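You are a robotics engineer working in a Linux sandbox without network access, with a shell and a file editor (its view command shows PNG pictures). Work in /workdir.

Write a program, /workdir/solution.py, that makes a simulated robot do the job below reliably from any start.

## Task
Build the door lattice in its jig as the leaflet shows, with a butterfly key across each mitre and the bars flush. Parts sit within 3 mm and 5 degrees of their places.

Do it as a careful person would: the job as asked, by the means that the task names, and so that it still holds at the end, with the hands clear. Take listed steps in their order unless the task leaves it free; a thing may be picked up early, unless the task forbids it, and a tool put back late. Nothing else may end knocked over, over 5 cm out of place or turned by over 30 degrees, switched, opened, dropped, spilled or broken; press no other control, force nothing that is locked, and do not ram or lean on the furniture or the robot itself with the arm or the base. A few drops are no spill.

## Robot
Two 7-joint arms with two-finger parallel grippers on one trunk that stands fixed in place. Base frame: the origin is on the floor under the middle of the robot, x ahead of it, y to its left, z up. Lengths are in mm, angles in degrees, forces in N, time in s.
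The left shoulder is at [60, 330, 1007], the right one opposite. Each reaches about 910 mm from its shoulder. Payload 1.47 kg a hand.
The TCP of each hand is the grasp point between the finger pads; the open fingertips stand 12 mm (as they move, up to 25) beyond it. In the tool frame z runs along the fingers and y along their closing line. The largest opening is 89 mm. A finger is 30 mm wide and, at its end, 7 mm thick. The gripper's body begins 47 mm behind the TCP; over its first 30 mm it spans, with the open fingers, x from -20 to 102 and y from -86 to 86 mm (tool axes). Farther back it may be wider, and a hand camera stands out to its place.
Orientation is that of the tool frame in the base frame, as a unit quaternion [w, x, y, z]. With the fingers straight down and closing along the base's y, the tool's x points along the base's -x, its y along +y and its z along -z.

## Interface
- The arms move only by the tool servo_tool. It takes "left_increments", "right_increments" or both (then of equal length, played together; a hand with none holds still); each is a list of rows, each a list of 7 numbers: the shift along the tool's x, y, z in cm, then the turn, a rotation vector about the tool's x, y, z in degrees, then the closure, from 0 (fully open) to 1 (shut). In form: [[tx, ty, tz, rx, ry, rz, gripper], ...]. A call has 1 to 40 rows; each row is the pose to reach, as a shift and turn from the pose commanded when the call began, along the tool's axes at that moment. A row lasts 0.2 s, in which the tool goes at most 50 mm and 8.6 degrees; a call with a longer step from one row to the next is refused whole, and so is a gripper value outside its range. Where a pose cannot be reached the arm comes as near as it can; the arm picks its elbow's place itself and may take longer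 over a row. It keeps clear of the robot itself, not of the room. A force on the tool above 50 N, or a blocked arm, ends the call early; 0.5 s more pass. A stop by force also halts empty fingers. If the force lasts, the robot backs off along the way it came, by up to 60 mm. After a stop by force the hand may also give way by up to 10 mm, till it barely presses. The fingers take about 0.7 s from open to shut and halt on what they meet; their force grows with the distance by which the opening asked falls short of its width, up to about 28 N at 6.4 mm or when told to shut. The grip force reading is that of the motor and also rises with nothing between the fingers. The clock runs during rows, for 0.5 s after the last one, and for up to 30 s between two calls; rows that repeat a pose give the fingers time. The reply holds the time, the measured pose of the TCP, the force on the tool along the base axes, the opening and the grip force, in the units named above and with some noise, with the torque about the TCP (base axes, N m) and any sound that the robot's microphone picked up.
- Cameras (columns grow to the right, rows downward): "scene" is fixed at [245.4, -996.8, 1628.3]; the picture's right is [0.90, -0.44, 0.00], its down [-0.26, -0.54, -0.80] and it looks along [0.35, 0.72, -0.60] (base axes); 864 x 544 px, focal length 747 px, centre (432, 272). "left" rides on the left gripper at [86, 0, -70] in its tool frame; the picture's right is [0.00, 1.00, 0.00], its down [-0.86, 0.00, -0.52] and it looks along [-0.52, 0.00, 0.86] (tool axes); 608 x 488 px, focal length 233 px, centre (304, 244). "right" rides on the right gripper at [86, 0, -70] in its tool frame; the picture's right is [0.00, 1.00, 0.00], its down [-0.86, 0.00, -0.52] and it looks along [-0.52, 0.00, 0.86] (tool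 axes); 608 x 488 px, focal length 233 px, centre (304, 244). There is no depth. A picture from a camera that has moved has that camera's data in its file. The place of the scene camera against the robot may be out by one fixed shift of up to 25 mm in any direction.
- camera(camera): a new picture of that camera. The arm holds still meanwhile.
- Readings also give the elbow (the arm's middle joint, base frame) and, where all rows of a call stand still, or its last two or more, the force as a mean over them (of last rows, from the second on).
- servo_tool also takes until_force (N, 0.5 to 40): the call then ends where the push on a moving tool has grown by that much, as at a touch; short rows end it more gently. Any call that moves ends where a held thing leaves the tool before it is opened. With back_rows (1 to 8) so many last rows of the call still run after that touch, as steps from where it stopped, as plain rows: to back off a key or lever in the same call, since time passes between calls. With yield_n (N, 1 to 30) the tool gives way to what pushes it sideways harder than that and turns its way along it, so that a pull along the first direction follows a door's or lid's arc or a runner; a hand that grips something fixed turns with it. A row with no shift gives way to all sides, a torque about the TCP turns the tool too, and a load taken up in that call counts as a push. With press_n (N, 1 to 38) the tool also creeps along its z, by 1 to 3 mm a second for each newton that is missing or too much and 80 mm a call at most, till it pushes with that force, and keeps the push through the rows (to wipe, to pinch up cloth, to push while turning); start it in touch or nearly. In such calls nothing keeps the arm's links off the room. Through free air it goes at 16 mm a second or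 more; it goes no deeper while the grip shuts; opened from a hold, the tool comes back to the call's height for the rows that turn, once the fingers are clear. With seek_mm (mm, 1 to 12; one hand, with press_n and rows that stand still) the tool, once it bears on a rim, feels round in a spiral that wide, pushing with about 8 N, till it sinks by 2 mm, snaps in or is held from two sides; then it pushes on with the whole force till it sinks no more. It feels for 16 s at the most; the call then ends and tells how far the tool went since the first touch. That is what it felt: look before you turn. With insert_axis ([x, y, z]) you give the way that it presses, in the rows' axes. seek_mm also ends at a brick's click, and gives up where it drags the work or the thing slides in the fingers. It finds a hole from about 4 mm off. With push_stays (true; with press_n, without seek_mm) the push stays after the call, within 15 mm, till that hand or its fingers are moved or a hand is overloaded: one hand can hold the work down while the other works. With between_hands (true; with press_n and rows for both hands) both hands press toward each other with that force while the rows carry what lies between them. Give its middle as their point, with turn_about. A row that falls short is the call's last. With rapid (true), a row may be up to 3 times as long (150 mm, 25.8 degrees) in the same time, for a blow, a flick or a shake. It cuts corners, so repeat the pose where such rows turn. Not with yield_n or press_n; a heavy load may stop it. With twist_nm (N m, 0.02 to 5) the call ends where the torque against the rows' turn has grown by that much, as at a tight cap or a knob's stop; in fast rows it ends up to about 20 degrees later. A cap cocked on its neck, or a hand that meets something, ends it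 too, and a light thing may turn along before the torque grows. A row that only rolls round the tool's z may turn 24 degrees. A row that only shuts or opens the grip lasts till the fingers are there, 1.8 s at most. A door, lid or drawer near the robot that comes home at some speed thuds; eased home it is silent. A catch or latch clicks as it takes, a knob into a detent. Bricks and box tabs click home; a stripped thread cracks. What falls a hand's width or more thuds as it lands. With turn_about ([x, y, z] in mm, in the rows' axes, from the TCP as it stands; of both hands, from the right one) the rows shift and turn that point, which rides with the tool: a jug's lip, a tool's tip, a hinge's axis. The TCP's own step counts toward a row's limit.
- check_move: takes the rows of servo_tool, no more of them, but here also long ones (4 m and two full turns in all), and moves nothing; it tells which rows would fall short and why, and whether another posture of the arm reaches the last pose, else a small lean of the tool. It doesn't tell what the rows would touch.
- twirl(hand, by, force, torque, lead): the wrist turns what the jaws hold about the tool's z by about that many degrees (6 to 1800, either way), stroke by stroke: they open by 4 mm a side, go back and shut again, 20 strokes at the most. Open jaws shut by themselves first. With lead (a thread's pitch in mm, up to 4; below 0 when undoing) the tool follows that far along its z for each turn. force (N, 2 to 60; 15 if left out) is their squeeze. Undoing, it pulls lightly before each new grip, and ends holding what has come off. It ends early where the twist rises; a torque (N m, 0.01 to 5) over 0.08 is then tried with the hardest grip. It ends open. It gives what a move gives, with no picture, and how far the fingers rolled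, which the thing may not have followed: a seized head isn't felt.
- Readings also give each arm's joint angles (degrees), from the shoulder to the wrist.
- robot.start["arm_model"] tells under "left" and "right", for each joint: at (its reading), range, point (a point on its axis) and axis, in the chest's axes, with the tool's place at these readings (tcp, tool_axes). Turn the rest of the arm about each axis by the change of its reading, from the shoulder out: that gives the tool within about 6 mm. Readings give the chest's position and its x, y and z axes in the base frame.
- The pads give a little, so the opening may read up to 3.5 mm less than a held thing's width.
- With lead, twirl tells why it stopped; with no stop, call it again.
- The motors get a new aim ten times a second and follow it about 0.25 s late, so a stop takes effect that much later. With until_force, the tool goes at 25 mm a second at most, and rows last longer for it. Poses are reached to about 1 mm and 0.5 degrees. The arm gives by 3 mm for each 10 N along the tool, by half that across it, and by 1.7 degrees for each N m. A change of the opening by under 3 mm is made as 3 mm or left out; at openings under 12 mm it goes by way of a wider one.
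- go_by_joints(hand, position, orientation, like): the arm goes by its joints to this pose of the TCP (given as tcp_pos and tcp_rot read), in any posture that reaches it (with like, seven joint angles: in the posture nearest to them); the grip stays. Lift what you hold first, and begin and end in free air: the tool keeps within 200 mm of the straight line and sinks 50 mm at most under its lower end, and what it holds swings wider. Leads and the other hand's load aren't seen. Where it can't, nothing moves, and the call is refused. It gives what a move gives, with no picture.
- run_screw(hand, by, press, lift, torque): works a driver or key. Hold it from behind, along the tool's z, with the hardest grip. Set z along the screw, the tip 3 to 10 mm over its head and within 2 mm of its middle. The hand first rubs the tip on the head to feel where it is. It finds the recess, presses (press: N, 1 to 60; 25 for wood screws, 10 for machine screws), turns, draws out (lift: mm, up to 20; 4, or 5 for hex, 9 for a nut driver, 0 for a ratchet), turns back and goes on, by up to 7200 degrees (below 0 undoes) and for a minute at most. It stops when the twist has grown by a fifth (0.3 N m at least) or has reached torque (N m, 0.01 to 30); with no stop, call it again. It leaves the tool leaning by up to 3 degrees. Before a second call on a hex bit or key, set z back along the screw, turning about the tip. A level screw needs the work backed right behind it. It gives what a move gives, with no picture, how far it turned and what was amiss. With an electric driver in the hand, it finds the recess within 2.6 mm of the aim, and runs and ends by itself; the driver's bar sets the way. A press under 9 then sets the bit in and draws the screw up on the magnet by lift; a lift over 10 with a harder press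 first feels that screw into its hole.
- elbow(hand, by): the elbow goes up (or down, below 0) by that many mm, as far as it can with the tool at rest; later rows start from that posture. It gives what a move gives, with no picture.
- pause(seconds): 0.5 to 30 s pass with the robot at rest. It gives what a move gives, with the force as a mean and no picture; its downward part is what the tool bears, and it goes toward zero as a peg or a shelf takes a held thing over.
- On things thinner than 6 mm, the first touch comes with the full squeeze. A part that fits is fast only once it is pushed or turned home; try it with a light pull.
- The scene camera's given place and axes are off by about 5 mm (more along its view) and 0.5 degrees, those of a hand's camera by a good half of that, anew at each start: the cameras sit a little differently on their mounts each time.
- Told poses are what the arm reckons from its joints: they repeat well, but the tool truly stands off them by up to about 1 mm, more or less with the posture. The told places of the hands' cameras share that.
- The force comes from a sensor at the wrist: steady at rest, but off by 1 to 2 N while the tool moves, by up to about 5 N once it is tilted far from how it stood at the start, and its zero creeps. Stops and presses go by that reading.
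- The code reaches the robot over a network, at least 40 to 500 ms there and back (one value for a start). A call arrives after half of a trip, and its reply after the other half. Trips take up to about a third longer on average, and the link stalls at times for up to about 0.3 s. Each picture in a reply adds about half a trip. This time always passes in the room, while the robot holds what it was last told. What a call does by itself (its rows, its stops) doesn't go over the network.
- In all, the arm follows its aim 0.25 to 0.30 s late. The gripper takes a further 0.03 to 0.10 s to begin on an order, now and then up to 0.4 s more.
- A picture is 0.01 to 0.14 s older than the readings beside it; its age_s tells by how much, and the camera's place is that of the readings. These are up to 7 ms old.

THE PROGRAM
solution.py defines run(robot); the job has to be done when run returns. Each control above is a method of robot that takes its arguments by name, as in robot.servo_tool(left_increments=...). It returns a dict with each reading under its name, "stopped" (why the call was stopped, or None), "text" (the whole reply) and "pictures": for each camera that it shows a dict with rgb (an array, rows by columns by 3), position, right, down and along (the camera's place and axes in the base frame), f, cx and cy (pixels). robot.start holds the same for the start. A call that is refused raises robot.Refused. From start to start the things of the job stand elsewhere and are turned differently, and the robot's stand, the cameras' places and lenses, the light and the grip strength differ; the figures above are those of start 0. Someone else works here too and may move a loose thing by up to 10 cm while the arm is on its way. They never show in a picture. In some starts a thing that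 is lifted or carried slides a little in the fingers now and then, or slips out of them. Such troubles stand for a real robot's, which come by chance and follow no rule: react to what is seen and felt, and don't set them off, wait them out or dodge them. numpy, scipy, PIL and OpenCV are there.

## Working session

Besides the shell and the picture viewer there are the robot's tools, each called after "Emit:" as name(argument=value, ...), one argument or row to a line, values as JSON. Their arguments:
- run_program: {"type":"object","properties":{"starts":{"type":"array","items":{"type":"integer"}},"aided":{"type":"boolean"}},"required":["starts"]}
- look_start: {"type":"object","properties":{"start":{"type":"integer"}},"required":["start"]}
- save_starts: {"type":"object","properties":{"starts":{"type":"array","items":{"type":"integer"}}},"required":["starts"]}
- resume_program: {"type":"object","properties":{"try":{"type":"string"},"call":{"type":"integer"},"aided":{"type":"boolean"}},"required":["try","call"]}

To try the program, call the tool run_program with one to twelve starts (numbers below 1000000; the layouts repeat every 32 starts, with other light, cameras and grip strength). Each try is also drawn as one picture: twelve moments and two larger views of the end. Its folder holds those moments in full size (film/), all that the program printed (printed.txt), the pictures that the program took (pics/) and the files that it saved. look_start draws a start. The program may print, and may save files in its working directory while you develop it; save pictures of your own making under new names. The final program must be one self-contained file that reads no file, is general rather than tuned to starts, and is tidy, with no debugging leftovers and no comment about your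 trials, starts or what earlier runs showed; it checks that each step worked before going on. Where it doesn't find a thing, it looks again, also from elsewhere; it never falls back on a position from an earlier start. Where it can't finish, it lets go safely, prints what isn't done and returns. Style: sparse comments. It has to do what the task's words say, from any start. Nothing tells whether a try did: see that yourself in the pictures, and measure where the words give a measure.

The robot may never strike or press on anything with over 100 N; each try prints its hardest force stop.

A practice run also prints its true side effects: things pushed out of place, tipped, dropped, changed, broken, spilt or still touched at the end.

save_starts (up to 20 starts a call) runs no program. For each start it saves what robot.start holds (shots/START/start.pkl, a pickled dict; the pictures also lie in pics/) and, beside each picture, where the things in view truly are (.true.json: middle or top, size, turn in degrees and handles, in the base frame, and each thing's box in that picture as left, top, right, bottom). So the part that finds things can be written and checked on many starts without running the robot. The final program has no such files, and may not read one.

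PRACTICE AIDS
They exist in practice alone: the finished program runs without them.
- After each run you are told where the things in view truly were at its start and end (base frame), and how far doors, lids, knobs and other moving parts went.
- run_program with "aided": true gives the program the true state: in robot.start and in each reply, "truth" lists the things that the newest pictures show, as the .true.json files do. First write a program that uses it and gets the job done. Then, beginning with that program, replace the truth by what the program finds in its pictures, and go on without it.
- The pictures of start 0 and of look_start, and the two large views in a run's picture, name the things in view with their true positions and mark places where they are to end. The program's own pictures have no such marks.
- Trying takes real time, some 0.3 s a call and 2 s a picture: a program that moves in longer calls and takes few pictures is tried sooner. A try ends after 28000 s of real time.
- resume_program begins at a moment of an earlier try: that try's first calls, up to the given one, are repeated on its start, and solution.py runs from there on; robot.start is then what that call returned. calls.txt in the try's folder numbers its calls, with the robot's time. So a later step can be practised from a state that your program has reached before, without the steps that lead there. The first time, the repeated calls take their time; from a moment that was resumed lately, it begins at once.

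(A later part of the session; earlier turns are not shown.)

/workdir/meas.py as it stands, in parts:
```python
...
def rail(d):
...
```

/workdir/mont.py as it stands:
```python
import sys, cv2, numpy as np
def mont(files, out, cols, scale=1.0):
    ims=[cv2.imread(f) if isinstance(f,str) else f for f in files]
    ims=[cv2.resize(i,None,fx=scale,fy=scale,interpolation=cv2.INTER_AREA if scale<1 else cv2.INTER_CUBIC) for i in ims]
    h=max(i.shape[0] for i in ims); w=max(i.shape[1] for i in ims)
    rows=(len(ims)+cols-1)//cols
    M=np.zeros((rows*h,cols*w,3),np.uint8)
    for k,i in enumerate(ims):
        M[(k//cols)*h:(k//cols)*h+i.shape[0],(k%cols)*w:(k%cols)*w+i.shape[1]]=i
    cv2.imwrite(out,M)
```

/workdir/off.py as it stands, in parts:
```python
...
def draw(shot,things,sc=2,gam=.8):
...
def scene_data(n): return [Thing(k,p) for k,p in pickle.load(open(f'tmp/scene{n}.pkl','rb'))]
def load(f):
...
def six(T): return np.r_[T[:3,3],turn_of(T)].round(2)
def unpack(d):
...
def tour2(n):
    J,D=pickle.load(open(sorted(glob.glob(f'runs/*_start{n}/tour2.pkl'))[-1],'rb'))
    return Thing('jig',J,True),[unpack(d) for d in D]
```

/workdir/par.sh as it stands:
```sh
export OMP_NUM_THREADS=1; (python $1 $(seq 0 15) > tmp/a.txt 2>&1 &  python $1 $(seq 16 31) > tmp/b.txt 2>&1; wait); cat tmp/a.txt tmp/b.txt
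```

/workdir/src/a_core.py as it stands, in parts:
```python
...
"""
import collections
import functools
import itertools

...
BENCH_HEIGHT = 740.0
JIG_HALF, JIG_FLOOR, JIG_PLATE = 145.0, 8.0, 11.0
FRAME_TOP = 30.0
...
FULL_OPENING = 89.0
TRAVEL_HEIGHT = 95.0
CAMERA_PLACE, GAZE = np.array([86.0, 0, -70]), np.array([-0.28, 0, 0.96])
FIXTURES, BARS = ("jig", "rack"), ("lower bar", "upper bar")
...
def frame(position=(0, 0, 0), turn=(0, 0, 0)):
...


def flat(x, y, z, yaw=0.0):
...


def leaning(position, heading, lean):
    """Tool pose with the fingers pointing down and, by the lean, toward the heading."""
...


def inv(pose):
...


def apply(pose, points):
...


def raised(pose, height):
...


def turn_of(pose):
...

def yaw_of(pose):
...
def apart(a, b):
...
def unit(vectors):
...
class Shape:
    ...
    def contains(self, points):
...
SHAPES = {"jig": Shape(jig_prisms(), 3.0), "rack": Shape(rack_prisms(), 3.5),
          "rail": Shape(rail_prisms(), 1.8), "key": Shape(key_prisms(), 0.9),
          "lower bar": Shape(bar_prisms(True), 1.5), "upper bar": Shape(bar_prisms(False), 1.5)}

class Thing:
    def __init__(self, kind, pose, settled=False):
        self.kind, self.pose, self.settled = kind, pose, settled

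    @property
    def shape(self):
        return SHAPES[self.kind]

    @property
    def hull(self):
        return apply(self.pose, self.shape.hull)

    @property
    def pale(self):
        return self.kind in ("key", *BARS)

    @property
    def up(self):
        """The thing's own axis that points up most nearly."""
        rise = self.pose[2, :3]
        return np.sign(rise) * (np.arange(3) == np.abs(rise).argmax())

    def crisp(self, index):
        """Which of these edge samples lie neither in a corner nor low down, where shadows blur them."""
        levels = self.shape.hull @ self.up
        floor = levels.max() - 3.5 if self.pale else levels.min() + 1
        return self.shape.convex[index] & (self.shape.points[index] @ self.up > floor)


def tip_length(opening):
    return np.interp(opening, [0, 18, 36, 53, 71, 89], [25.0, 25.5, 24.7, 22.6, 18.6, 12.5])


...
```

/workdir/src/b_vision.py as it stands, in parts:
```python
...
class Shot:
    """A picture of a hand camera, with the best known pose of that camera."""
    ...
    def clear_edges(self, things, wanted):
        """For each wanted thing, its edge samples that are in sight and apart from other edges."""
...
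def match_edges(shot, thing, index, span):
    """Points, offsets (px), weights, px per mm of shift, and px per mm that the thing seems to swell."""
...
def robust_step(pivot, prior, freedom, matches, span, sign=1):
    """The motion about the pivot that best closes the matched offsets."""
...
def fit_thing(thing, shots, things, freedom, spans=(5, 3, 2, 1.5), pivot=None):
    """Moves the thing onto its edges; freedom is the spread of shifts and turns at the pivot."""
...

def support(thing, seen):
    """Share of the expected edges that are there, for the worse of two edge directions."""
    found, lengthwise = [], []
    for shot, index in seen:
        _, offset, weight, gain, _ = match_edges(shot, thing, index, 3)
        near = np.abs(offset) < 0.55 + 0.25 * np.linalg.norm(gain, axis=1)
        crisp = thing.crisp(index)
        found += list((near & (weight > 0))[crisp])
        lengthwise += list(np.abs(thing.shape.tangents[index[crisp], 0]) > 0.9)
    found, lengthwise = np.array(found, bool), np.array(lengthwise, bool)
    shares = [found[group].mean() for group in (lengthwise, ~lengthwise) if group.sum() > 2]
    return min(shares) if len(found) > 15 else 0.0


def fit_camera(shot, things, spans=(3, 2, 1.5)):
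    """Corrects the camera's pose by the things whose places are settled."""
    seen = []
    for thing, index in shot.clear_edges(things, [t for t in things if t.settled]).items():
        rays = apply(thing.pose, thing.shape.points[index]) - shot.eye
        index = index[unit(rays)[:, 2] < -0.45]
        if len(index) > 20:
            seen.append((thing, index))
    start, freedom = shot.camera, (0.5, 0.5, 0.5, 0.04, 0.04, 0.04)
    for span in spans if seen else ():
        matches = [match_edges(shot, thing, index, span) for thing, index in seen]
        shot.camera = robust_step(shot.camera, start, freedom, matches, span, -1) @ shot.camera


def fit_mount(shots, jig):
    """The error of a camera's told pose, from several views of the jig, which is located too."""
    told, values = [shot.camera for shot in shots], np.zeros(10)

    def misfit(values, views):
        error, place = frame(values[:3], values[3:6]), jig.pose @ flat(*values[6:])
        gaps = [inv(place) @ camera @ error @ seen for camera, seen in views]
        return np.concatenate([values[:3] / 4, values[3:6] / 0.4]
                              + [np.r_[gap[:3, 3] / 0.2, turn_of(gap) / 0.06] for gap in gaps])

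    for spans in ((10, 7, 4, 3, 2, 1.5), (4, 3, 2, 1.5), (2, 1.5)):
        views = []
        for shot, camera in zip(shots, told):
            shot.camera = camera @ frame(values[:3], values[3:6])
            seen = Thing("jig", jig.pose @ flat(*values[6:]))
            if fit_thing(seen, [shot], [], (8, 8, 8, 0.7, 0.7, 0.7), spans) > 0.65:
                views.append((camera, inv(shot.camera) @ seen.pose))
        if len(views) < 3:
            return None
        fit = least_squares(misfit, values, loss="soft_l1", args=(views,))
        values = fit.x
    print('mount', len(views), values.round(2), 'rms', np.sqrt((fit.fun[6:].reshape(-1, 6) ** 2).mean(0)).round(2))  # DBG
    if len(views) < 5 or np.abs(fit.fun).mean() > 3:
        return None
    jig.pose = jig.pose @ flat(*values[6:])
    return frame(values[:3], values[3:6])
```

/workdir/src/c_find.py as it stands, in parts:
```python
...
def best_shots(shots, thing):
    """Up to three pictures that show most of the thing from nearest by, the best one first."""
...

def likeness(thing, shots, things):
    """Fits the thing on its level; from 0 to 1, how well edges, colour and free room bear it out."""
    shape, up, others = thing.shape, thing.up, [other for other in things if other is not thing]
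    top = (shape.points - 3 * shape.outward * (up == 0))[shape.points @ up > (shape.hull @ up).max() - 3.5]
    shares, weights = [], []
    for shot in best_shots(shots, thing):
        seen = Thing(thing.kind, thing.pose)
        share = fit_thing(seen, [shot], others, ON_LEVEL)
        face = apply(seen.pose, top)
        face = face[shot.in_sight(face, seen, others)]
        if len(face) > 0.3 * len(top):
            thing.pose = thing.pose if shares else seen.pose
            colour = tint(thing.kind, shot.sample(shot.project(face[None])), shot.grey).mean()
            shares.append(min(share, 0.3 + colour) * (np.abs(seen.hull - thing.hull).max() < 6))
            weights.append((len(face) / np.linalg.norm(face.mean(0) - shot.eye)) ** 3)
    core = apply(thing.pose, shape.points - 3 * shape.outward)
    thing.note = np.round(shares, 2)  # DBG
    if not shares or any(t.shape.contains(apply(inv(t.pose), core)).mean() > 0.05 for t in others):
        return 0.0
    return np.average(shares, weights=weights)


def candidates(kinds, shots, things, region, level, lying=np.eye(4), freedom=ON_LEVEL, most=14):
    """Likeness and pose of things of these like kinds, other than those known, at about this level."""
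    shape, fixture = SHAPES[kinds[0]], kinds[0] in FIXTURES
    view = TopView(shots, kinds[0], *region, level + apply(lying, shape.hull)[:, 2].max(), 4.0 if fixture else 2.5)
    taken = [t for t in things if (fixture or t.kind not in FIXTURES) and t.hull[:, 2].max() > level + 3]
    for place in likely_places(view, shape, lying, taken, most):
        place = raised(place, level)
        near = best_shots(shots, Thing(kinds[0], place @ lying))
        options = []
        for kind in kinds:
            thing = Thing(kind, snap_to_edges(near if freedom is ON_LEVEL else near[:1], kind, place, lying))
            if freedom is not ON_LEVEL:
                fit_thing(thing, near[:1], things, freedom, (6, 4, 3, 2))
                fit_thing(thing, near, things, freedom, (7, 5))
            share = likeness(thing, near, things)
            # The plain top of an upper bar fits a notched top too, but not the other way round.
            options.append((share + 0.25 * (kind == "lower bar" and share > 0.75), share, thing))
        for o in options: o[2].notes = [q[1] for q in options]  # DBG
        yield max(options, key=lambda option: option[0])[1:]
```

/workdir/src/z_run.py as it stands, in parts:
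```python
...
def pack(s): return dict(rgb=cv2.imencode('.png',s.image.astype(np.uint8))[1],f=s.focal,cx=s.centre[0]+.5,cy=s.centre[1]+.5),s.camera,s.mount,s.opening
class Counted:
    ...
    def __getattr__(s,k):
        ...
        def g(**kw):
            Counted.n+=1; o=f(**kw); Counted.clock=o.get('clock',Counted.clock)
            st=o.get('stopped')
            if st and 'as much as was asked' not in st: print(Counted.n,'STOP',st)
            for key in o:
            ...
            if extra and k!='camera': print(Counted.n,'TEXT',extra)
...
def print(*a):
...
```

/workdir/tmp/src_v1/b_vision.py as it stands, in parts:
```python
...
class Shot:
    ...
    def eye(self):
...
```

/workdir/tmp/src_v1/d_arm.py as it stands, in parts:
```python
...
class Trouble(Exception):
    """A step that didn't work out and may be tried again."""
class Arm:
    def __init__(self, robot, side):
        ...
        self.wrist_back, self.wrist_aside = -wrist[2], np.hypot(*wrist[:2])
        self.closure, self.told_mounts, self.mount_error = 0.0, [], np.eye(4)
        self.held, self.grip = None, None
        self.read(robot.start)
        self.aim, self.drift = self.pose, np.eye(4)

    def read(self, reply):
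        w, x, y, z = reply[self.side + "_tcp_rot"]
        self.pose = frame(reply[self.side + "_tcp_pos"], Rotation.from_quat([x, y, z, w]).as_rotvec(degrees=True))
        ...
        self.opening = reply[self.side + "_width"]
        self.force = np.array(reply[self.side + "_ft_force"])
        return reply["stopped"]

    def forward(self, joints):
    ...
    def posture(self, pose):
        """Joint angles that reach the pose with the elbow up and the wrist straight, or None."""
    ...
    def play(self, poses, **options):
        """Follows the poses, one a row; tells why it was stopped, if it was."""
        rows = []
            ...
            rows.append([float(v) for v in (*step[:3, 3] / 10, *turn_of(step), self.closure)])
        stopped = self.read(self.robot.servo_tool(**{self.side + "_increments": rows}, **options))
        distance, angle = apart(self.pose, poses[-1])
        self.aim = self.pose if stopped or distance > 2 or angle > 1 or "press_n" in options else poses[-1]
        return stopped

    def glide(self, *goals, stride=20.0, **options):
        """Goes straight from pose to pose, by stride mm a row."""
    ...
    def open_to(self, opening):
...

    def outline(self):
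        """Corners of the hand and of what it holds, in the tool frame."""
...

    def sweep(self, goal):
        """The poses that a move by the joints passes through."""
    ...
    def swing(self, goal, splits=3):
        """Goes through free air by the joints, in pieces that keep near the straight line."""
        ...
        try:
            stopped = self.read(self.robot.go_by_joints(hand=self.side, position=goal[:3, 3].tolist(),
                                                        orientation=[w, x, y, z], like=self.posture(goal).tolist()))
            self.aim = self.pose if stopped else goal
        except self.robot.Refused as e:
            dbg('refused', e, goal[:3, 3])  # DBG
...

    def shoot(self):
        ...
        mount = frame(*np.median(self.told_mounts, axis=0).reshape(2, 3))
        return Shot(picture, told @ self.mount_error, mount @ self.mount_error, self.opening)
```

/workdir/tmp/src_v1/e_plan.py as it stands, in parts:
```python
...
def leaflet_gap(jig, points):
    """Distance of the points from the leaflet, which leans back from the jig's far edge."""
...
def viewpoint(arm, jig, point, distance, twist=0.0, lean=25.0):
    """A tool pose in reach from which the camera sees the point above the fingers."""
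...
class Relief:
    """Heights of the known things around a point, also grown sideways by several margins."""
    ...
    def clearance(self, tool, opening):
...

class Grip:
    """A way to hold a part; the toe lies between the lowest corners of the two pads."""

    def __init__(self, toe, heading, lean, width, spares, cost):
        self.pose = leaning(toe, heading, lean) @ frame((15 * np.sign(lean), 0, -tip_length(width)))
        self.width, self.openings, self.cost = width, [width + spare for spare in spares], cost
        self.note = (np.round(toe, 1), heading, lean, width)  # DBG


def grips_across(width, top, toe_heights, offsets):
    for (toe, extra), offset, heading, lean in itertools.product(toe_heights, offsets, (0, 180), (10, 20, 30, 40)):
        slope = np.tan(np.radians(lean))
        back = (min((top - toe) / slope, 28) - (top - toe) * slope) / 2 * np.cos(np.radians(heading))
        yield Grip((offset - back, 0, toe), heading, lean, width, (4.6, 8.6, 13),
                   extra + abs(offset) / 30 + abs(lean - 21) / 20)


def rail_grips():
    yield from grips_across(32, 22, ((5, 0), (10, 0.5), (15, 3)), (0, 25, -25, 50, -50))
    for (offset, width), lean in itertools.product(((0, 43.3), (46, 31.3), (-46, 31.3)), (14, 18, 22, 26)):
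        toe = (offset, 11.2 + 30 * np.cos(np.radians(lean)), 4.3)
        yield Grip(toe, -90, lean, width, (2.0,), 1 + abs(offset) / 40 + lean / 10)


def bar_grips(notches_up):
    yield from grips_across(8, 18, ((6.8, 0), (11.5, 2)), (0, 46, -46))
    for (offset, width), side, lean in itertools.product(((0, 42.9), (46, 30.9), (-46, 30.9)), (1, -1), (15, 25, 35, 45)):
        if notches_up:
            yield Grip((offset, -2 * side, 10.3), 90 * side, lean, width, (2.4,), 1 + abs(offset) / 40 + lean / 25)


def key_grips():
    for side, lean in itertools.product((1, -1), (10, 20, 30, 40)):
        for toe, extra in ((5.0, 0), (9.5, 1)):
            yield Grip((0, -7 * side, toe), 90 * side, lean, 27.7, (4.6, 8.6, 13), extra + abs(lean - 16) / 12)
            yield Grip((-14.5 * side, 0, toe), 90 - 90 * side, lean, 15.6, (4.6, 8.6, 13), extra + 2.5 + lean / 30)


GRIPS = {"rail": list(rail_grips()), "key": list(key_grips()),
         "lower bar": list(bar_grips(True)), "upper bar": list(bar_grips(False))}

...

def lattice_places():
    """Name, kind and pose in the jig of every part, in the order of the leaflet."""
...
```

```bash
cd /workdir && python - <<'E'
p='src/b_vision.py'; s=open(p).read()
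a=s.index("def support"); b=s.index("def fit_mount")
s=s[:a]+'''def support(thing, seen):
    """Share of the expected edges that are there, for the worse of two edge directions."""
    found, crosswise = [], []
    for shot, index in seen:
        _, offset, weight, gain, _ = match_edges(shot, thing, index, 3)
        crisp, across = thing.crisp(index), np.abs(thing.shape.tangents[index, 0]) < 0.9
        leeway = 0.25 + 0.008 * across * np.abs(thing.shape.points[index, 0])
        near = np.abs(offset) < 0.55 + leeway * np.linalg.norm(gain, axis=1)
        found += list((near & (weight > 0))[crisp])
        crosswise += list(across[crisp])
    found, crosswise = np.array(found, bool), np.array(crosswise, bool)
    shares = [found[group].mean() for group in (crosswise, ~crosswise) if group.sum() > 2]
    return min(shares) if len(found) > 15 else 0.0


def fit_camera(shot, things, landmarks):
    """Corrects the camera's pose by things whose places are settled."""
    seen = []
    for thing, index in shot.clear_edges(things, landmarks).items():
        rays = apply(thing.pose, thing.shape.points[index]) - shot.eye
        index = index[unit(rays)[:, 2] < -0.45]
        if len(index) > 20:
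            seen.append((thing, index))
    start, freedom = shot.camera, (0.5, 0.5, 0.5, 0.04, 0.04, 0.04)
    for span in (4, 3, 2, 1.5) if seen else ():
        matches = [match_edges(shot, thing, index, span) for thing, index in seen]
        shot.camera = robust_step(shot.camera, start, freedom, matches, span, -1) @ shot.camera


'''+s[b:]
open(p,'w').write(s)
p='off.py'; s=open(p).read()
s=s.replace("    return Thing('jig',J,True),[unpack(d) for d in D]","""    jig=Thing('jig',J,True); S=[unpack(d) for d in D]
    own=Thing('jig',J); fit_thing(own,[S[0],S[5]],[],(9,9,9,0,0,9),(6,4,3,2))
    for s in S[:6]: s.camera=J@inv(own.pose)@s.camera
    for s in S: fit_camera(s,[jig],[jig])
    return jig,S""")
open(p,'w').write(s)
E
sh par.sh t1.py
```

```text
0 4.5s 18 rac72 rai98 rai99 rai97 rai95 upp26/100 upp39/100 upp27/100 upp35/100 low100/91 low96/91 low97/97 low100/88 key98 key100 key97 key100
1 4.5s 18 rac76 rai98 rai99 rai99 rai98 upp31/100 upp22/98 upp26/100 upp33/100 low100/88 low100/91 low99/85 low100/89 key98 key100 key100 key100
2 4.0s 18 rac73 rai99 rai98 rai98 rai99 upp24/100 upp40/100 upp34/100 upp43/100 low98/96 low100/89 low100/89 low100/88 key100 key100 key100 key100
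3 3.9s 18 rac64 rai99 rai99 rai98 rai98 upp39/100 upp48/100 upp36/100 upp28/100 low98/97 low100/91 low100/90 low98/86 key100 key99 key100 key100
4 3.8s 18 rac75 rai98 rai96 rai99 rai97 upp29/100 upp21/100 upp22/100 upp42/100 low99/98 low97/87 low100/90 low100/89 key98 key100 key100 key100
5 4.3s 18 rac76 rai98 rai98 rai94 rai97 upp66/100 upp44/100 upp49/100 upp62/100 low100/97 low100/88 low100/92 low100/92 key100 key100 key100 key100
6 3.8s 18 rac71 rai99 rai98 rai99 rai98 upp58/100 upp57/100 upp49/100 upp66/100 low99/90 low100/90 low98/87 low100/92 key100 key100 key100 key98
7 4.5s 18 rac71 rai100 rai98 rai99 rai90 upp45/100 upp35/100 upp22/100 upp50/100 low99/86 low99/98 low100/91 low100/88 key100 key100 key100 key100
8 3.9s 18 rac68 rai99 rai98 rai98 rai93 upp36/100 upp34/100 upp30/100 upp41/100 low99/91 low97/87 low99/98 low100/90 key97 key100 key98 key100
  rej upper bar [0.49 0.52] [0.5  0.61] [398.03 567.07 740.21]
  rej key [0.49] [0.49] [394.76 661.94 740.21]
  rej key [0.69] [1.   0.02 1.  ] [455.06  24.61 740.22]
  rej key [0.5] [0.5] [387.65 639.27 740.21]
  rej key [0.7] [1. 0. 1.] [449.93 123.42 740.22]
  rej key [0.45] [0.48 0.39] [387.76 549.43 740.21]
  rej key [0.45] [0.45] [389.65 378.18 740.21]
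  rej key [0.52] [0.52] [388.01 652.4  740.2 ]
  rej key [0.48] [0.48 0.48] [387.89 514.56 740.21]
9 5.4s 17 rac58 rai98 rai99 rai99 rai98 upp38/100 upp28/100 upp40/100 upp40/100 low99/98 low100/88 low100/88 low100/89 key100 key100 key100
10 4.3s 18 rac77 rai99 rai97 rai97 rai99 upp33/100 upp26/100 upp42/100 upp37/100 low100/90 low98/98 low98/88 low100/92 key100 key99 key100 key100
11 3.5s 18 rac72 rai99 rai98 rai99 rai99 upp30/100 upp34/100 upp27/100 upp34/100 low100/89 low99/98 low99/89 low100/93 key100 key100 key100 key100
12 3.7s 18 rac76 rai95 rai97 rai98 rai100 upp46/100 upp43/100 upp49/100 upp41/100 low100/98 low99/90 low100/88 low99/87 key100 key100 key100 key100
13 4.9s 18 rac69 rai96 rai100 rai88 rai96 upp38/100 upp41/100 upp32/100 upp25/100 low99/90 low100/99 low100/88 low95/93 key100 key100 key97 key91[1.   0.98 0.64]
14 4.5s 18 rac82 rai98 rai99 rai95 rai97 upp38/100 upp32/100 upp39/100 upp48/100 low100/89 low100/92 low100/92 low98/84 key100 key100 key98 key98
15 4.5s 18 rac72 rai95 rai98 rai98 rai98 upp67/100 upp50/100 upp48/100 upp65/100 low100/98 low100/85 low100/90 low99/98 key100 key100 key98 key100
16 3.8s 18 rac73 rai99 rai99 rai99 rai97 upp34/100 upp34/100 upp31/100 upp40/100 low100/91 low100/93 low97/98 low99/86 key98 key100 key100 key100
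17 3.9s 18 rac69 rai98 rai99 rai98 rai99 upp47/100 upp49/100 upp67/100 upp63/100 low99/95 low100/91 low100/87 low100/90 key100 key100 key97 key99
18 4.4s 18 rac73 rai99 rai99 rai78[0.95 0.34 0.98] rai95 upp35/96 upp31/100 upp38/98 upp34/99 low99/98 low100/86 low99/89 low99/92 key97 key99 key100 key98
19 3.8s 18 rac69 rai98 rai98 rai95 rai99 upp30/100 upp28/100 upp36/100 upp33/100 low99/96 low100/90 low97/87 low100/93 key100 key100 key100 key100
20 4.5s 18 rac72 rai98 rai97 rai98 rai99 upp37/100 upp40/100 upp42/100 upp33/100 low100/98 low100/89 low100/87 low100/89 key100 key100 key100 key100
21 4.5s 18 rac73 rai99 rai95 rai98 rai95 upp34/100 upp37/100 upp29/100 upp33/100 low99/98 low100/92 low98/86 low100/88 key100 key100 key100 key100
22 4.4s 18 rac77 rai99 rai99 rai99 rai95 upp29/100 upp34/100 upp31/100 upp49/100 low100/98 low100/89 low99/85 low100/94 key100 key100 key100 key100
23 4.4s 18 rac78 rai86 rai96 rai99 rai96 upp31/100 upp43/100 upp55/100 upp35/100 low100/86 low100/99 low100/90 low100/89 key100 key100 key100 key99
24 4.6s 18 rac76 rai97 rai100 rai99 rai99 upp61/100 upp48/100 upp64/100 upp58/100 low98/96 low98/87 low100/90 low99/89 key100 key98 key98 key100
25 4.4s 18 rac70 rai99 rai94 rai99 rai98 upp36/100 upp44/100 upp25/100 upp33/100 low100/89 low97/92 low98/92 low99/89 key100 key98 key100 key99
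26 4.5s 18 rac86 rai99 rai99 rai99 rai97 upp31/100 upp31/100 upp40/100 upp36/100 low95/87 low100/91 low99/89 low98/87 key100 key100 key100 key100
  rej upper bar [0.19 0.56] [0.5  0.97] [ 654.33 -356.29  744.65]
  rej lower bar [0.5  0.16] [0.42 0.6 ] [ 397.26 -339.9   739.65]
  rej upper bar [0.5 0.6] [0.62 0.55] [397.56 512.4  739.66]
  rej upper bar [0.33 0.5 ] [0.54 0.33] [ 397.56 -231.44  739.66]
  rej upper bar [0.44 0.58] [0.6  0.56] [397.51 428.52 739.65]
  rej key [0.48] [0.48] [ 387.33 -305.71  739.66]
27 7.2s 18 rac79 rai99 rai98 rai98 rai95 upp29/100 upp19/100 upp33/100 low100/98 low100/92 low100/88 low100/99 key100 key100 key100 key100 key72
28 4.7s 18 rac77 rai99 rai100 rai96 rai98 upp44/100 upp45/100 upp53/100 upp57/100 low100/89 low100/91 low99/85 low99/87 key100 key95 key98 key100
29 4.9s 18 rac82 rai97 rai99 rai98 rai98 upp29/100 upp47/100 upp35/100 upp48/100 low100/88 low99/89 low100/93 low98/89 key100 key98 key99 key100
30 3.9s 18 rac77 rai95 rai98 rai99 rai96 upp28/100 upp41/100 upp31/100 upp38/100 low100/88 low98/98 low98/87 low100/92 key99 key98 key98 key96
31 4.1s 18 rac78 rai98 rai98 rai97 rai99 upp26/100 upp34/100 upp32/100 upp40/100 low100/89 low97/99 low100/90 low100/89 key100 key100 key100 key100
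```

```bash
cd /workdir && cat > t6.py <<'E'
from v5 import *
ims=[]
jig,S=tour2(41); T=scene_data(9); t=Thing('key',flat(455.06,24.61,740.2))
ims+=[draw(s,T,1) for s in best_shots(S,t)[1:2]]
jig,S=tour2(50); T=scene_data(18); t=T[4]
ims+=[draw(s,T,1) for s in best_shots(S,t)[1:2]]
jig,S=tour2(59); T=scene_data(27); t=Thing('upper bar',flat(654.33,-356.29,744.65)); print(six(T[1].pose),six(T[-1].pose))
ims+=[draw(s,T+[t],1) for s in best_shots(S,t)[:1]]
mont(ims,'tmp/a.png',3)
E
python t6.py
```

```text
[ 645.74 -275.93  739.18   -0.     -0.      0.03] [ 387.7  -294.24  739.65   -0.     -0.      1.86]
```

View /workdir/tmp/a.png

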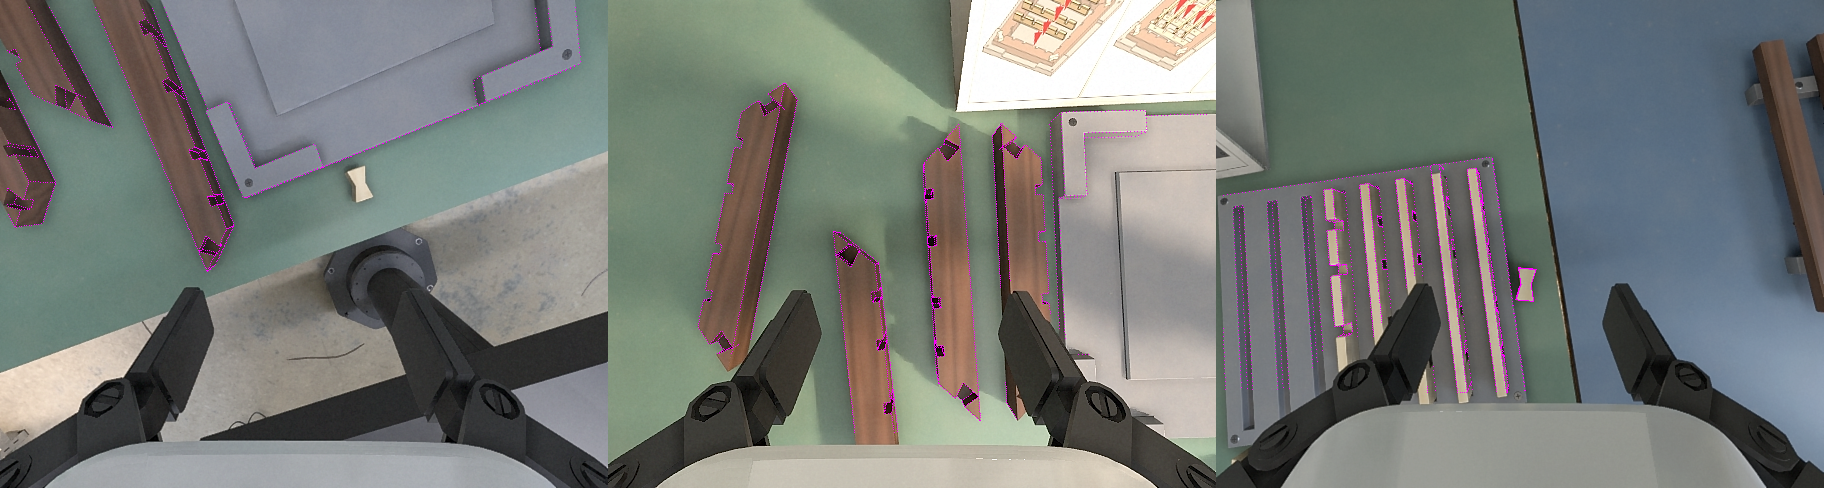

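```bash
cd /workdir && python - <<'E'
p='src/a_core.py'; s=open(p).read()
s=s.replace('''    def crisp(self, index):''','''    @property
    def plain(self):
        """Whether a face without notches is on top."""
        return self.kind != "key" and self.up[2] == (1 if self.kind == "upper bar" else -1)

    def crisp(self, index):''')
s=s.replace('''def tip_length(opening):''','''def resting(kind, turn):
    """Pose of a part that is turned over like this and rests centred on the origin."""
    corners = apply(frame(turn=turn), SHAPES[kind].hull)
    return frame((*-corners.mean(0)[:2], -round(corners[:, 2].min())), turn)


def like_poses(kind, pose):
    """The poses at which a part takes up the same room as at this one."""
    turns = [(0, 0, 0), (0, 0, 180), (180, 0, 0), (0, 180, 0)][:{"rail": 1, "key": 4}.get(kind, 2)]
    return [pose @ resting(kind, turn) for turn in turns]


def offsets(part, goal):
    """How far the part's corners are from where they belong: sideways at most, and in height at most."""
    gaps = min((part.hull - apply(pose, part.shape.hull) for pose in like_poses(part.kind, goal)),
               key=np.linalg.norm)
    return np.linalg.norm(gaps[:, :2], axis=1).max(), gaps[:, 2].max()


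def tip_length(opening):''')
s=s.replace('''class Thing:''','''TOPPLED = {"rail": ((90, 0, 0), (-90, 0, 0), (180, 0, 0)), "key": ((90, 0, 0), (0, 90, 0)),
           "lower bar": ((90, 0, 0), (180, 0, 0)), "upper bar": ((90, 0, 0), (180, 0, 0))}


class Thing:''').replace('''1.5)}


TOPPLED''','''1.5)}
TOPPLED''')
open(p,'w').write(s)

p='src/c_find.py'; s=open(p).read()
s=s.replace("    return np.average(shares, weights=weights)","    return (max(shares) + np.average(shares, weights=weights)) / 2")
s=s.replace('''            share = likeness(thing, near, things)
            # The plain top of an upper bar fits a notched top too, but not the other way round.
            options.append((share + 0.25 * (kind == "lower bar" and share > 0.75), share, thing))
        for o in options: o[2].notes = [q[1] for q in options]  # DBG
        yield max(options, key=lambda option: option[0])[1:]
''','''            options.append((likeness(thing, near, things), thing))
        for o in options: o[1].notes = [q[0] for q in options]  # DBG
        yield max(options, key=merit)
''')
s=s.replace('''def candidates(''','''def merit(option):
    """A plain top fits a notched one too, but not the other way round."""
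    share, thing = option
    return share + 0.2 * (share > 0.8 and not thing.plain)


def candidates(''')
open(p,'w').write(s)

p='src/d_arm.py'; s=open(p).read()
s=s.replace('''        self.closure, self.told_mounts, self.mount_error = 0.0, [], np.eye(4)
        self.held, self.grip = None, None
        self.read(robot.start)
        self.aim, self.drift = self.pose, np.eye(4)
''','''        self.closure, self.told_mounts, self.mount_error = 0.0, [], np.eye(4)
        self.held, self.grip, self.width = None, None, 0.0
        self.read(robot.start)
        self.aim = self.pose
        # Both turn true poses into the arm's own: over the whole bench, and where it last looked.
        self.bias, self.drift = np.eye(4), np.eye(4)
''')
s=s.replace('''        self.force = np.array(reply[self.side + "_ft_force"])
        return reply["stopped"]
''','''        self.force = np.array(reply[self.side + "_ft_force"])  # DBG

    def arrive(self, reply, goal):
        """Takes in the reply to a move; tells why it was stopped, if it was."""
        self.read(reply)
        stopped, (distance, angle) = reply["stopped"], apart(self.pose, goal)
        self.aim = self.pose if stopped or distance > 2 or angle > 1 else goal
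        if self.held and (abs(self.opening - self.width) > 3 or "left the tool" in (stopped or "")):
            self.held.pose = self.pose @ self.grip
            raise Trouble(f"the {self.held.kind} slipped out of the fingers")
        return stopped
''')
s=s.replace('''        stopped = self.read(self.robot.servo_tool(**{self.side + "_increments": rows}, **options))
        distance, angle = apart(self.pose, poses[-1])
        self.aim = self.pose if stopped or distance > 2 or angle > 1 or "press_n" in options else poses[-1]
        return stopped
''','''        try:
            reply = self.robot.servo_tool(**{self.side + "_increments": rows}, **options)
        except self.robot.Refused as refusal:
            raise Trouble(f"a move was refused: {refusal}") from refusal
        return self.arrive(reply, poses[-1])
''')
s=s.replace('''        """Follows the poses, one a row; tells why it was stopped, if it was."""''','''        """Follows the poses, one a row."""''')
s=s.replace('''            stopped = self.read(self.robot.go_by_joints(hand=self.side, position=goal[:3, 3].tolist(),
                                                        orientation=[w, x, y, z], like=self.posture(goal).tolist()))
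            self.aim = self.pose if stopped else goal
''','''            stopped = self.arrive(self.robot.go_by_joints(
                hand=self.side, position=goal[:3, 3].tolist(), orientation=[w, x, y, z],
                like=self.posture(goal).tolist()), goal)
''')
s=s.replace("return Shot(picture, told @ self.mount_error,","return Shot(picture, inv(self.bias) @ told @ self.mount_error,")
s=s.replace('''    def outline(self):''','''    def work_down(self, seat, force, radius):
        """Lowers the tool to the seat and circles where it catches; gives the height that is left."""
        self.glide(raised(seat, -3), stride=2, until_force=5)
        for _ in range(3):
            left = self.pose[2, 3] - seat[2, 3]
            dbg('   caught', round(left, 2), (self.pose - seat)[:2, 3], self.force)  # DBG
            if left < 1.3:
                break
            here = raised(seat, left - 1.2)
            circle = [frame((radius * np.cos(a), radius * np.sin(a), 0)) @ here for a in np.arange(14) / 2]
            self.play(circle + [here] * 2)
            self.glide(raised(seat, -3), stride=2, until_force=force)
            if self.pose[2, 3] - seat[2, 3] > left - 1:
                break
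        return self.pose[2, 3] - seat[2, 3]

    def outline(self):''')
open(p,'w').write(s)

p='src/e_plan.py'; s=open(p).read()
a=s.index("class Grip:"); b=s.index("def lattice_places")
s=s[:a]+'''class Grip:
    """A way to hold a part; the toe lies between the lowest corners of the two pads."""

    def __init__(self, toe, heading, lean, width, cost, spares=(4.6, 8.6, 13), lying=np.eye(4)):
        self.pose = inv(lying) @ leaning(toe, heading, lean) @ frame((15 * np.sign(lean), 0, -tip_length(width)))
        self.width, self.openings, self.cost = width, [width + spare for spare in spares], cost
        self.note = (np.round(toe, 1), heading, lean, width, turn_of(lying).round())  # DBG


def grips_across(width, top, toe_heights, places, lying=np.eye(4)):
    for (toe, extra), place, heading, lean in itertools.product(toe_heights, places, (0, 180), (10, 20, 30, 40)):
        slope = np.tan(np.radians(lean))
        back = (min((top - toe) / slope, 28) - (top - toe) * slope) / 2 * np.cos(np.radians(heading))
        yield Grip((place - back, 0, toe), heading, lean, width,
                   extra + abs(place) / 30 + abs(lean - 21) / 20, lying=lying)


def rail_grips():
    yield from grips_across(32, 22, ((5, 0), (10, 0.5), (15, 3)), (0, 25, -25, 50, -50))
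    # With the fingertips in two pockets, the hand can stand in front of the rail.
    for (place, width), lean in itertools.product(((0, 43.3), (46, 31.3), (-46, 31.3)), (14, 18, 22, 26)):
        toe = (place, 11.2 + 30 * np.cos(np.radians(lean)), 4.3)
        yield Grip(toe, -90, lean, width, 1 + abs(place) / 40 + lean / 10, (2.0,))


def bar_grips(notches_up):
    yield from grips_across(8, 18, ((6.8, 0), (11.5, 2)), (0, 46))
    for (place, width), lean in itertools.product(((0, 42.9), (46, 30.9), (-46, 30.9)), (15, 25, 35, 45)):
        if notches_up:
            yield Grip((place, -2, 10.3), 90, lean, width, 1 + abs(place) / 40 + lean / 25, (2.4,))


def key_grips():
    for (toe, extra), lean in itertools.product(((5.0, 0), (9.5, 1)), (10, 20, 30, 40)):
        yield Grip((0, -7, toe), 90, lean, 27.7, extra + abs(lean - 16) / 12)
        yield Grip((-14.5, 0, toe), 0, lean, 15.6, extra + 2.5 + lean / 30)
    # By a corner, a key can be tipped through a right angle.
    for toe, heading, lean, width in (((0, -9, 2), 90, 60, 27.7), ((0, 20, 2), 90, -30, 27.7),
                                      ((-4, 0, 2), 0, 60, 15.6), ((15, 0, 2), 0, -30, 15.6)):
        yield Grip(toe, heading, lean, width, 8)


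def toppled_grips(kind):
    for turn, yaw in itertools.product(TOPPLED[kind], (0, 90) if kind == "key" else (0,)):
        lying = flat(0, 0, 0, yaw) @ resting(kind, turn)
        _, width, top = np.ptp(apply(lying, SHAPES[kind].hull), axis=0)
        toes = ((max(1.8, top - 13), 0), (top - 4.5, 4))
        yield from grips_across(width, top, toes, (0,) if kind == "key" else (0, 46, -46), lying)


GRIPS = {kind: [*grips, *toppled_grips(kind)] for kind, grips in (
    ("rail", rail_grips()), ("key", key_grips()), ("lower bar", bar_grips(True)), ("upper bar", bar_grips(False)))}
Hold = collections.namedtuple("Hold", "cost pose opening")
Plan = collections.namedtuple("Plan", "cost part arm grip opening start goal")


def strain(arm, tool):
    """How awkward this tool pose is for the arm."""
    slack = min(arm.slack(tool), arm.slack(raised(tool, 50)))
    twist = abs(arm.twist(tool))
    return np.inf if slack < 10 or twist > 150 else 40 / slack + (twist / 110) ** 2 + max(0, slack - 400) / 60


def holds(jig, things, arms, part, grips, picking=True):
    """For each arm and grip that can hold the part: the cost, the part's pose and the opening."""
    relief, options = Relief(jig, things + [part], part.pose[:3, 3]), {}
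    for pose, grip in itertools.product(like_poses(part.kind, part.pose), grips):
        tool = pose @ grip.pose
        costs = [strain(arm, tool) for arm in arms if tool[2, 2] < -0.4 and abs(tool[2, 1]) < 0.72]
        if min(costs, default=np.inf) < np.inf:
            gap, opening = max((relief.clearance(tool, o), -o) for o in grip.openings[:3 if picking else 1])
            for arm, cost in zip(arms, costs if gap else ()):
                cost += (3 if picking else 0.5) / gap
                if cost < options.get((arm, grip), (np.inf,))[0]:
                    options[arm, grip] = Hold(cost, pose, -opening)
    return options


def best_plan(part, takes, gives, setbacks):
    """The easiest arm and grip that serve both for taking the part and for putting it down."""
    costs = {way: takes[way].cost + gives[way].cost + way[1].cost + setbacks[way] for way in takes if way in gives}
    for arm, grip in sorted(costs, key=costs.get)[:6]:
        take, give = takes[arm, grip], gives[arm, grip]
        if all(arm.posture(hold.pose @ grip.pose) is not None for hold in (take, give)):
            return Plan(costs[arm, grip], part, arm, grip, take.opening, take.pose, give.pose)
    return None


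def cheapest(plans):
    return min(filter(None, plans), key=lambda plan: plan.cost, default=None)


'''+s[b:]
open(p,'w').write(s)
E
cat > src/f_bench.py <<'E'


# The bench

class Bench:
    """The arms, what is known of the things on the bench, and the ways to look at them."""

    def __init__(self, robot):
        self.arms = [Arm(robot, side) for side in ("left", "right")]
        self.jig, self.rack, self.things, self.edges = None, None, [], None

    @property
    def level(self):
        return self.jig.pose[2, 3] if self.jig else BENCH_HEIGHT

    def spot(self, x, y):
        return apply(self.jig.pose, (x, y, 0))

    def others(self, part):
        return [thing for thing in self.things if thing is not part]

    def loose(self, *kinds):
        return [thing for thing in self.things if thing.kind in kinds and not thing.settled]

    def missing(self, *kinds):
        return [kind for kind in kinds if sum(thing.kind == kind for thing in self.things) < 4]

    def aloft(self, arm, pose):
        lowest = min(apply(pose, arm.outline())[:, 2].min(), pose[2, 3] - 37)
        return raised(pose, max(0, self.level + TRAVEL_HEIGHT - lowest))

    def rise(self, arm):
        if apart(arm.aim, self.aloft(arm, arm.aim))[0] > 3:
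            arm.glide(self.aloft(arm, arm.aim), stride=10)

    def cross(self, arm, goal):
        """Goes over the bench, by way of the front if the leaflet is in the way."""
        self.rise(arm)
        if min(leaflet_gap(self.jig, apply(pose, arm.outline())) for pose in arm.sweep(goal)[1:-1]) < 20:
            for pose in (arm.aim, goal):
                back = self.spot(-30, 0)[0] - pose[0, 3]
                if back < -5:
                    arm.swing(frame((back, 0, 0)) @ pose)
        arm.swing(goal)

    def park(self, arm):
        goal = leaning((400, 520 * arm.sign, self.level + 260), 0, 10)
        if apart(arm.pose, goal)[0] > 20:
            self.cross(arm, goal)

    def travel(self, arm, goal):
        """Sends the other arm aside and goes to the goal from above."""
        self.park(self.arms[arm is self.arms[0]])
        above = self.aloft(arm, goal)
        self.cross(arm, above)
        if apart(above, goal)[0] > 1 and arm.glide(goal, stride=5, until_force=6):
            raise Trouble("the hand met something on its way down")

    def look(self, arm):
        """A picture that is placed by the nearer of jig and rack."""
        shot = arm.shoot()
        told = shot.tool
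        if arm.held:
            arm.held.pose = told @ arm.grip
        landmarks = [thing for thing in self.others(self.rack) if thing.settled]
        if self.rack and apart(told, self.rack.pose)[0] < apart(told, self.jig.pose)[0]:
            landmarks = [self.rack]
        fit_camera(shot, self.things, landmarks)
        arm.drift = arm.bias @ told @ inv(shot.tool)
        return shot

    def visit(self, arm, poses):
        """Brings the open hand to each of the poses that it can reach, one at a time."""
        for pose in poses:
            if arm.posture(pose) is not None:
                self.travel(arm, pose)
                if arm.closure:
                    arm.open_to(FULL_OPENING)
                yield

    def find_jig(self):
        for x, y, height in ((440, 200, 300), (400, 170, 340), (470, 260, 320)):
            for arm in self.arms:
                arm.swing(leaning((x, y * arm.sign, self.level + height), 0, 36), 0)
            for arm in self.arms[::-1]:
                for share, jig in candidates(["jig"], [arm.shoot()], [], ((650, 0), (350, 500)), self.level,
                                             freedom=NEAR_LEVEL, most=4):
                    dbg('jig', share, six(jig.pose))  # DBG
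                    if share > 0.6:
                        self.jig = Thing("jig", flat(*jig.pose[:3, 3], (yaw_of(jig.pose) + 45) % 90 - 45), True)
                        self.things.append(self.jig)
                        return
        raise Trouble("the jig wasn't found")

    def calibrate(self, arm):
        """Learns how the camera sits on the hand; gives the jig's pose as this arm reckons it."""
        shots, jig = [], Thing("jig", self.jig.pose)
        angles = ((0, 22), (50, 35), (115, 5), (0, 52), (-50, 35), (-115, 5), (0, -8))
        for distance in (260, 300, 230):
            poses = [viewpoint(arm, self.jig, self.spot(-20, 0), distance, *angle) for angle in angles]
            shots += [arm.shoot() for _ in self.visit(arm, poses)]
            error = fit_mount(shots, jig)
            if error is not None:
                arm.mount_error = error
                return jig.pose
        raise Trouble("the jig can't be seen well enough")

    def tour(self, count):
        """Looks over the whole bench, from other places each time, and takes stock."""
        stops = ((-150, 90, 18), (-150, 270, 18), (-150, 450, 18), (110, 460, 36), (90, 280, 33), (50, 90, 25))
        distance, twist = ((230, 0), (280, 35), (250, -35))[count % 3]
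        shots, region = [], (self.spot(60, 0)[:2], (305, 600 + 40 * min(count, 2)))
        for arm in self.arms:
            poses = [viewpoint(arm, self.jig, self.spot(x, y * arm.sign), distance, twist * arm.sign, lean)
                     for x, y, lean in stops]
            shots += [self.look(arm) for _ in self.visit(arm, poses)]
        dbg('tour', shots=shots, things=self.things)  # DBG
        for share, rack in () if self.rack else candidates(["rack"], shots, self.things, region, self.level, most=4):
            if share > 0.5:
                self.rack, rack.settled = rack, True
                self.things.append(rack)
                break
        self.take_stock(shots, region)
        if self.rack:
            likeness(self.rack, shots, self.things)

    def survey(self):
        self.find_jig()
        left, right = self.arms
        self.jig.pose = self.calibrate(right)
        left.bias = self.calibrate(left) @ inv(self.jig.pose)
        for count in range(3):
            if self.missing(*GRIPS):
                self.tour(count)
        self.edges = ConvexHull(np.vstack([thing.hull[:, :2] for thing in self.things])).equations

    def inspect(self, point, distance=220):
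        """Pictures of a place from three sides."""
        point = np.array([*point[:2], self.level + 15])
        arm = min(self.arms, key=lambda arm: np.linalg.norm(point - arm.shoulder)
                  + 0.3 * np.linalg.norm(point - arm.pose[:3, 3]))
        poses = [viewpoint(arm, self.jig, point, distance, *angle) for angle in ((55, 36), (0, 16), (-55, 36))]
        shots = [self.look(arm) for _ in self.visit(arm, poses)]
        if not shots:
            raise Trouble("a place can't be looked at")
        dbg('inspect', point, shots=shots, things=self.things)  # DBG
        return shots

    def take_stock(self, shots, region):
        """Forgets the loose parts that aren't where they were, and seeks all that are missing."""
        for part in self.loose(*GRIPS):
            within = (np.abs(part.pose[:2, 3] - region[0]) < region[1]).all()
            if within and likeness(part, shots, self.things, unseen=1.0) < 0.72:
                dbg('gone', part.kind, six(part.pose), part.note)  # DBG
                self.things.remove(part)
        searches = [(kinds, region, 0) for kinds in (["rail"], BARS, ["key"])]
        if self.rack:
            searches.insert(1, (BARS, (self.rack.pose[:2, 3], (115, 130)), 5))
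        for kinds, area, height in searches:
            for share, part in candidates(kinds, shots, self.things, area, self.level + height) if self.missing(*kinds) else ():
                if share > 0.76 and self.missing(part.kind):
                    dbg('found', part.kind, round(share, 2), six(part.pose))  # DBG
                    self.things.append(part)
                if not self.missing(*kinds):
                    break
        for kind in self.missing(*GRIPS):
            options = [option for turn, height in itertools.product(((0, 0, 0), *TOPPLED[kind]), (0, 10, 22, 30))
                       for option in candidates([kind], shots, self.things, region, self.level + height,
                                                resting(kind, turn), ANYHOW, 2)]
            share, part = max(options, key=merit, default=(0, None))
            if part: dbg('anyhow', kind, round(share, 2), six(part.pose), np.round(sorted(o[0] for o in options)[::-1][:6], 2))  # DBG
            if share > 0.76:
                self.things.append(part)

    def free_spots(self, part, lying=np.eye(4)):
        """Poses with room all round, amid the things that show where the bench is; handy ones first."""
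        others = self.others(part)
        taken = cKDTree(np.vstack([apply(thing.pose, thing.shape.points)[:, :2] for thing in others]))
        fixtures = [thing for thing in others if thing.kind in FIXTURES]
        spots = [self.spot(x, y) for x in range(-215, 100, 15) for y in range(-450, 500, 50)]
        used = []
        for spot, yaw in itertools.product(sorted(spots, key=lambda s: np.hypot(s[0] - 480, s[1])), range(0, 360, 30)):
            pose = flat(*spot, yaw) @ lying
            points = apply(pose, part.shape.points[::12])
            if ((points[:, :2] @ self.edges[:, :2].T + self.edges[:, 2]).max() < 0
                    and all(yaw != old or np.linalg.norm(spot - at) > 90 for at, old in used)
                    and not any(t.shape.contains(apply(inv(t.pose), [spot + (0, 0, 3)]))[0] for t in fixtures)
                    and taken.query(points[:, :2])[0].min() > 18 and leaflet_gap(self.jig, points) > 20):
                used.append((spot, yaw))
                yield pose
E
git mv 2>/dev/null; rm src/f_job.py; sed -i 's/^TRAVEL_HEIGHT = 95.0/TRAVEL_HEIGHT = 58.0/' src/a_core.py
python - <<'E'
p='/workdir/src/c_find.py'; s=open(p).read()
s=s.replace("def likeness(thing, shots, things):","def likeness(thing, shots, things, unseen=0.0):")
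s=s.replace("""    if not shares or any(t.shape""","""    if not shares:
        return unseen
    if any(t.shape""")
open(p,'w').write(s)
E
cat > src/g_job.py <<'E'


# The job

class Builder(Bench):
    def __init__(self, robot):
        super().__init__(robot)
        self.placed, self.current = {}, None
        self.setbacks = collections.Counter()

    def holds(self, part, pose, picking=True, grips=None):
        return holds(self.jig, self.others(part), self.arms, Thing(part.kind, pose), grips or GRIPS[part.kind], picking)

    def on_jig(self, part):
        return (np.abs(apply(inv(self.jig.pose) @ part.pose, part.shape.points)[:, :2]) < JIG_HALF - 8).all(1).any()

    def choose(self, kind, goal):
        """A plan that brings a part to the goal, or else to where it can be taken in a better way."""
        parts = [part for part in self.loose(kind) if self.on_jig(part)] or self.loose(kind)
        takes = {part: self.holds(part, part.pose) for part in parts}
        gives = self.holds(parts[0], goal, False)
        plan = (cheapest(best_plan(part, takes[part], gives, self.setbacks) for part in parts)
                or cheapest(self.stopover(part, takes[part], gives) for part in parts if takes[part]))
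        if plan is None:
            self.current = parts[0]
            raise Trouble(f"no {kind} lies so that it can be taken")
        return plan

    def stopover(self, part, takes, gives):
        plans = []
        for pose in itertools.islice(self.free_spots(part), 70):
            there = self.holds(part, pose)
            first = best_plan(part, takes, there, self.setbacks)
            if first:
                second = best_plan(part, there, gives, self.setbacks)
                plans.append(first._replace(cost=first.cost + (second.cost if second else 100)))
            if sum(plan.cost < 100 for plan in plans) > 7:
                break
        return cheapest(plans)

    def check_held(self, arm):
        """Measures how the part sits in the fingers."""
        shot, part = self.look(arm), arm.held
        part.pose = shot.tool @ arm.grip
        expected, pads = part.hull, shot.tool @ frame((0, 0, 15))
        share = fit_thing(part, [shot], self.things, (2, 2, 0.02, 0.02, 0.01, 1))
        dbg('held', round(share, 2), 'slip', six(inv(shot.tool @ arm.grip) @ part.pose), 'drift', six(inv(shot.tool) @ inv(arm.bias) @ arm.drift @ shot.tool)[:3], 'w', arm.opening, shot=shot, things=self.things)  # DBG
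        if share < 0.8:
            for x, z, turn in itertools.product((0, -5, 5), repeat=3):
                slid = Thing(part.kind, pads @ frame((x, 0, z), (0, turn, 0)) @ inv(pads) @ shot.tool @ arm.grip)
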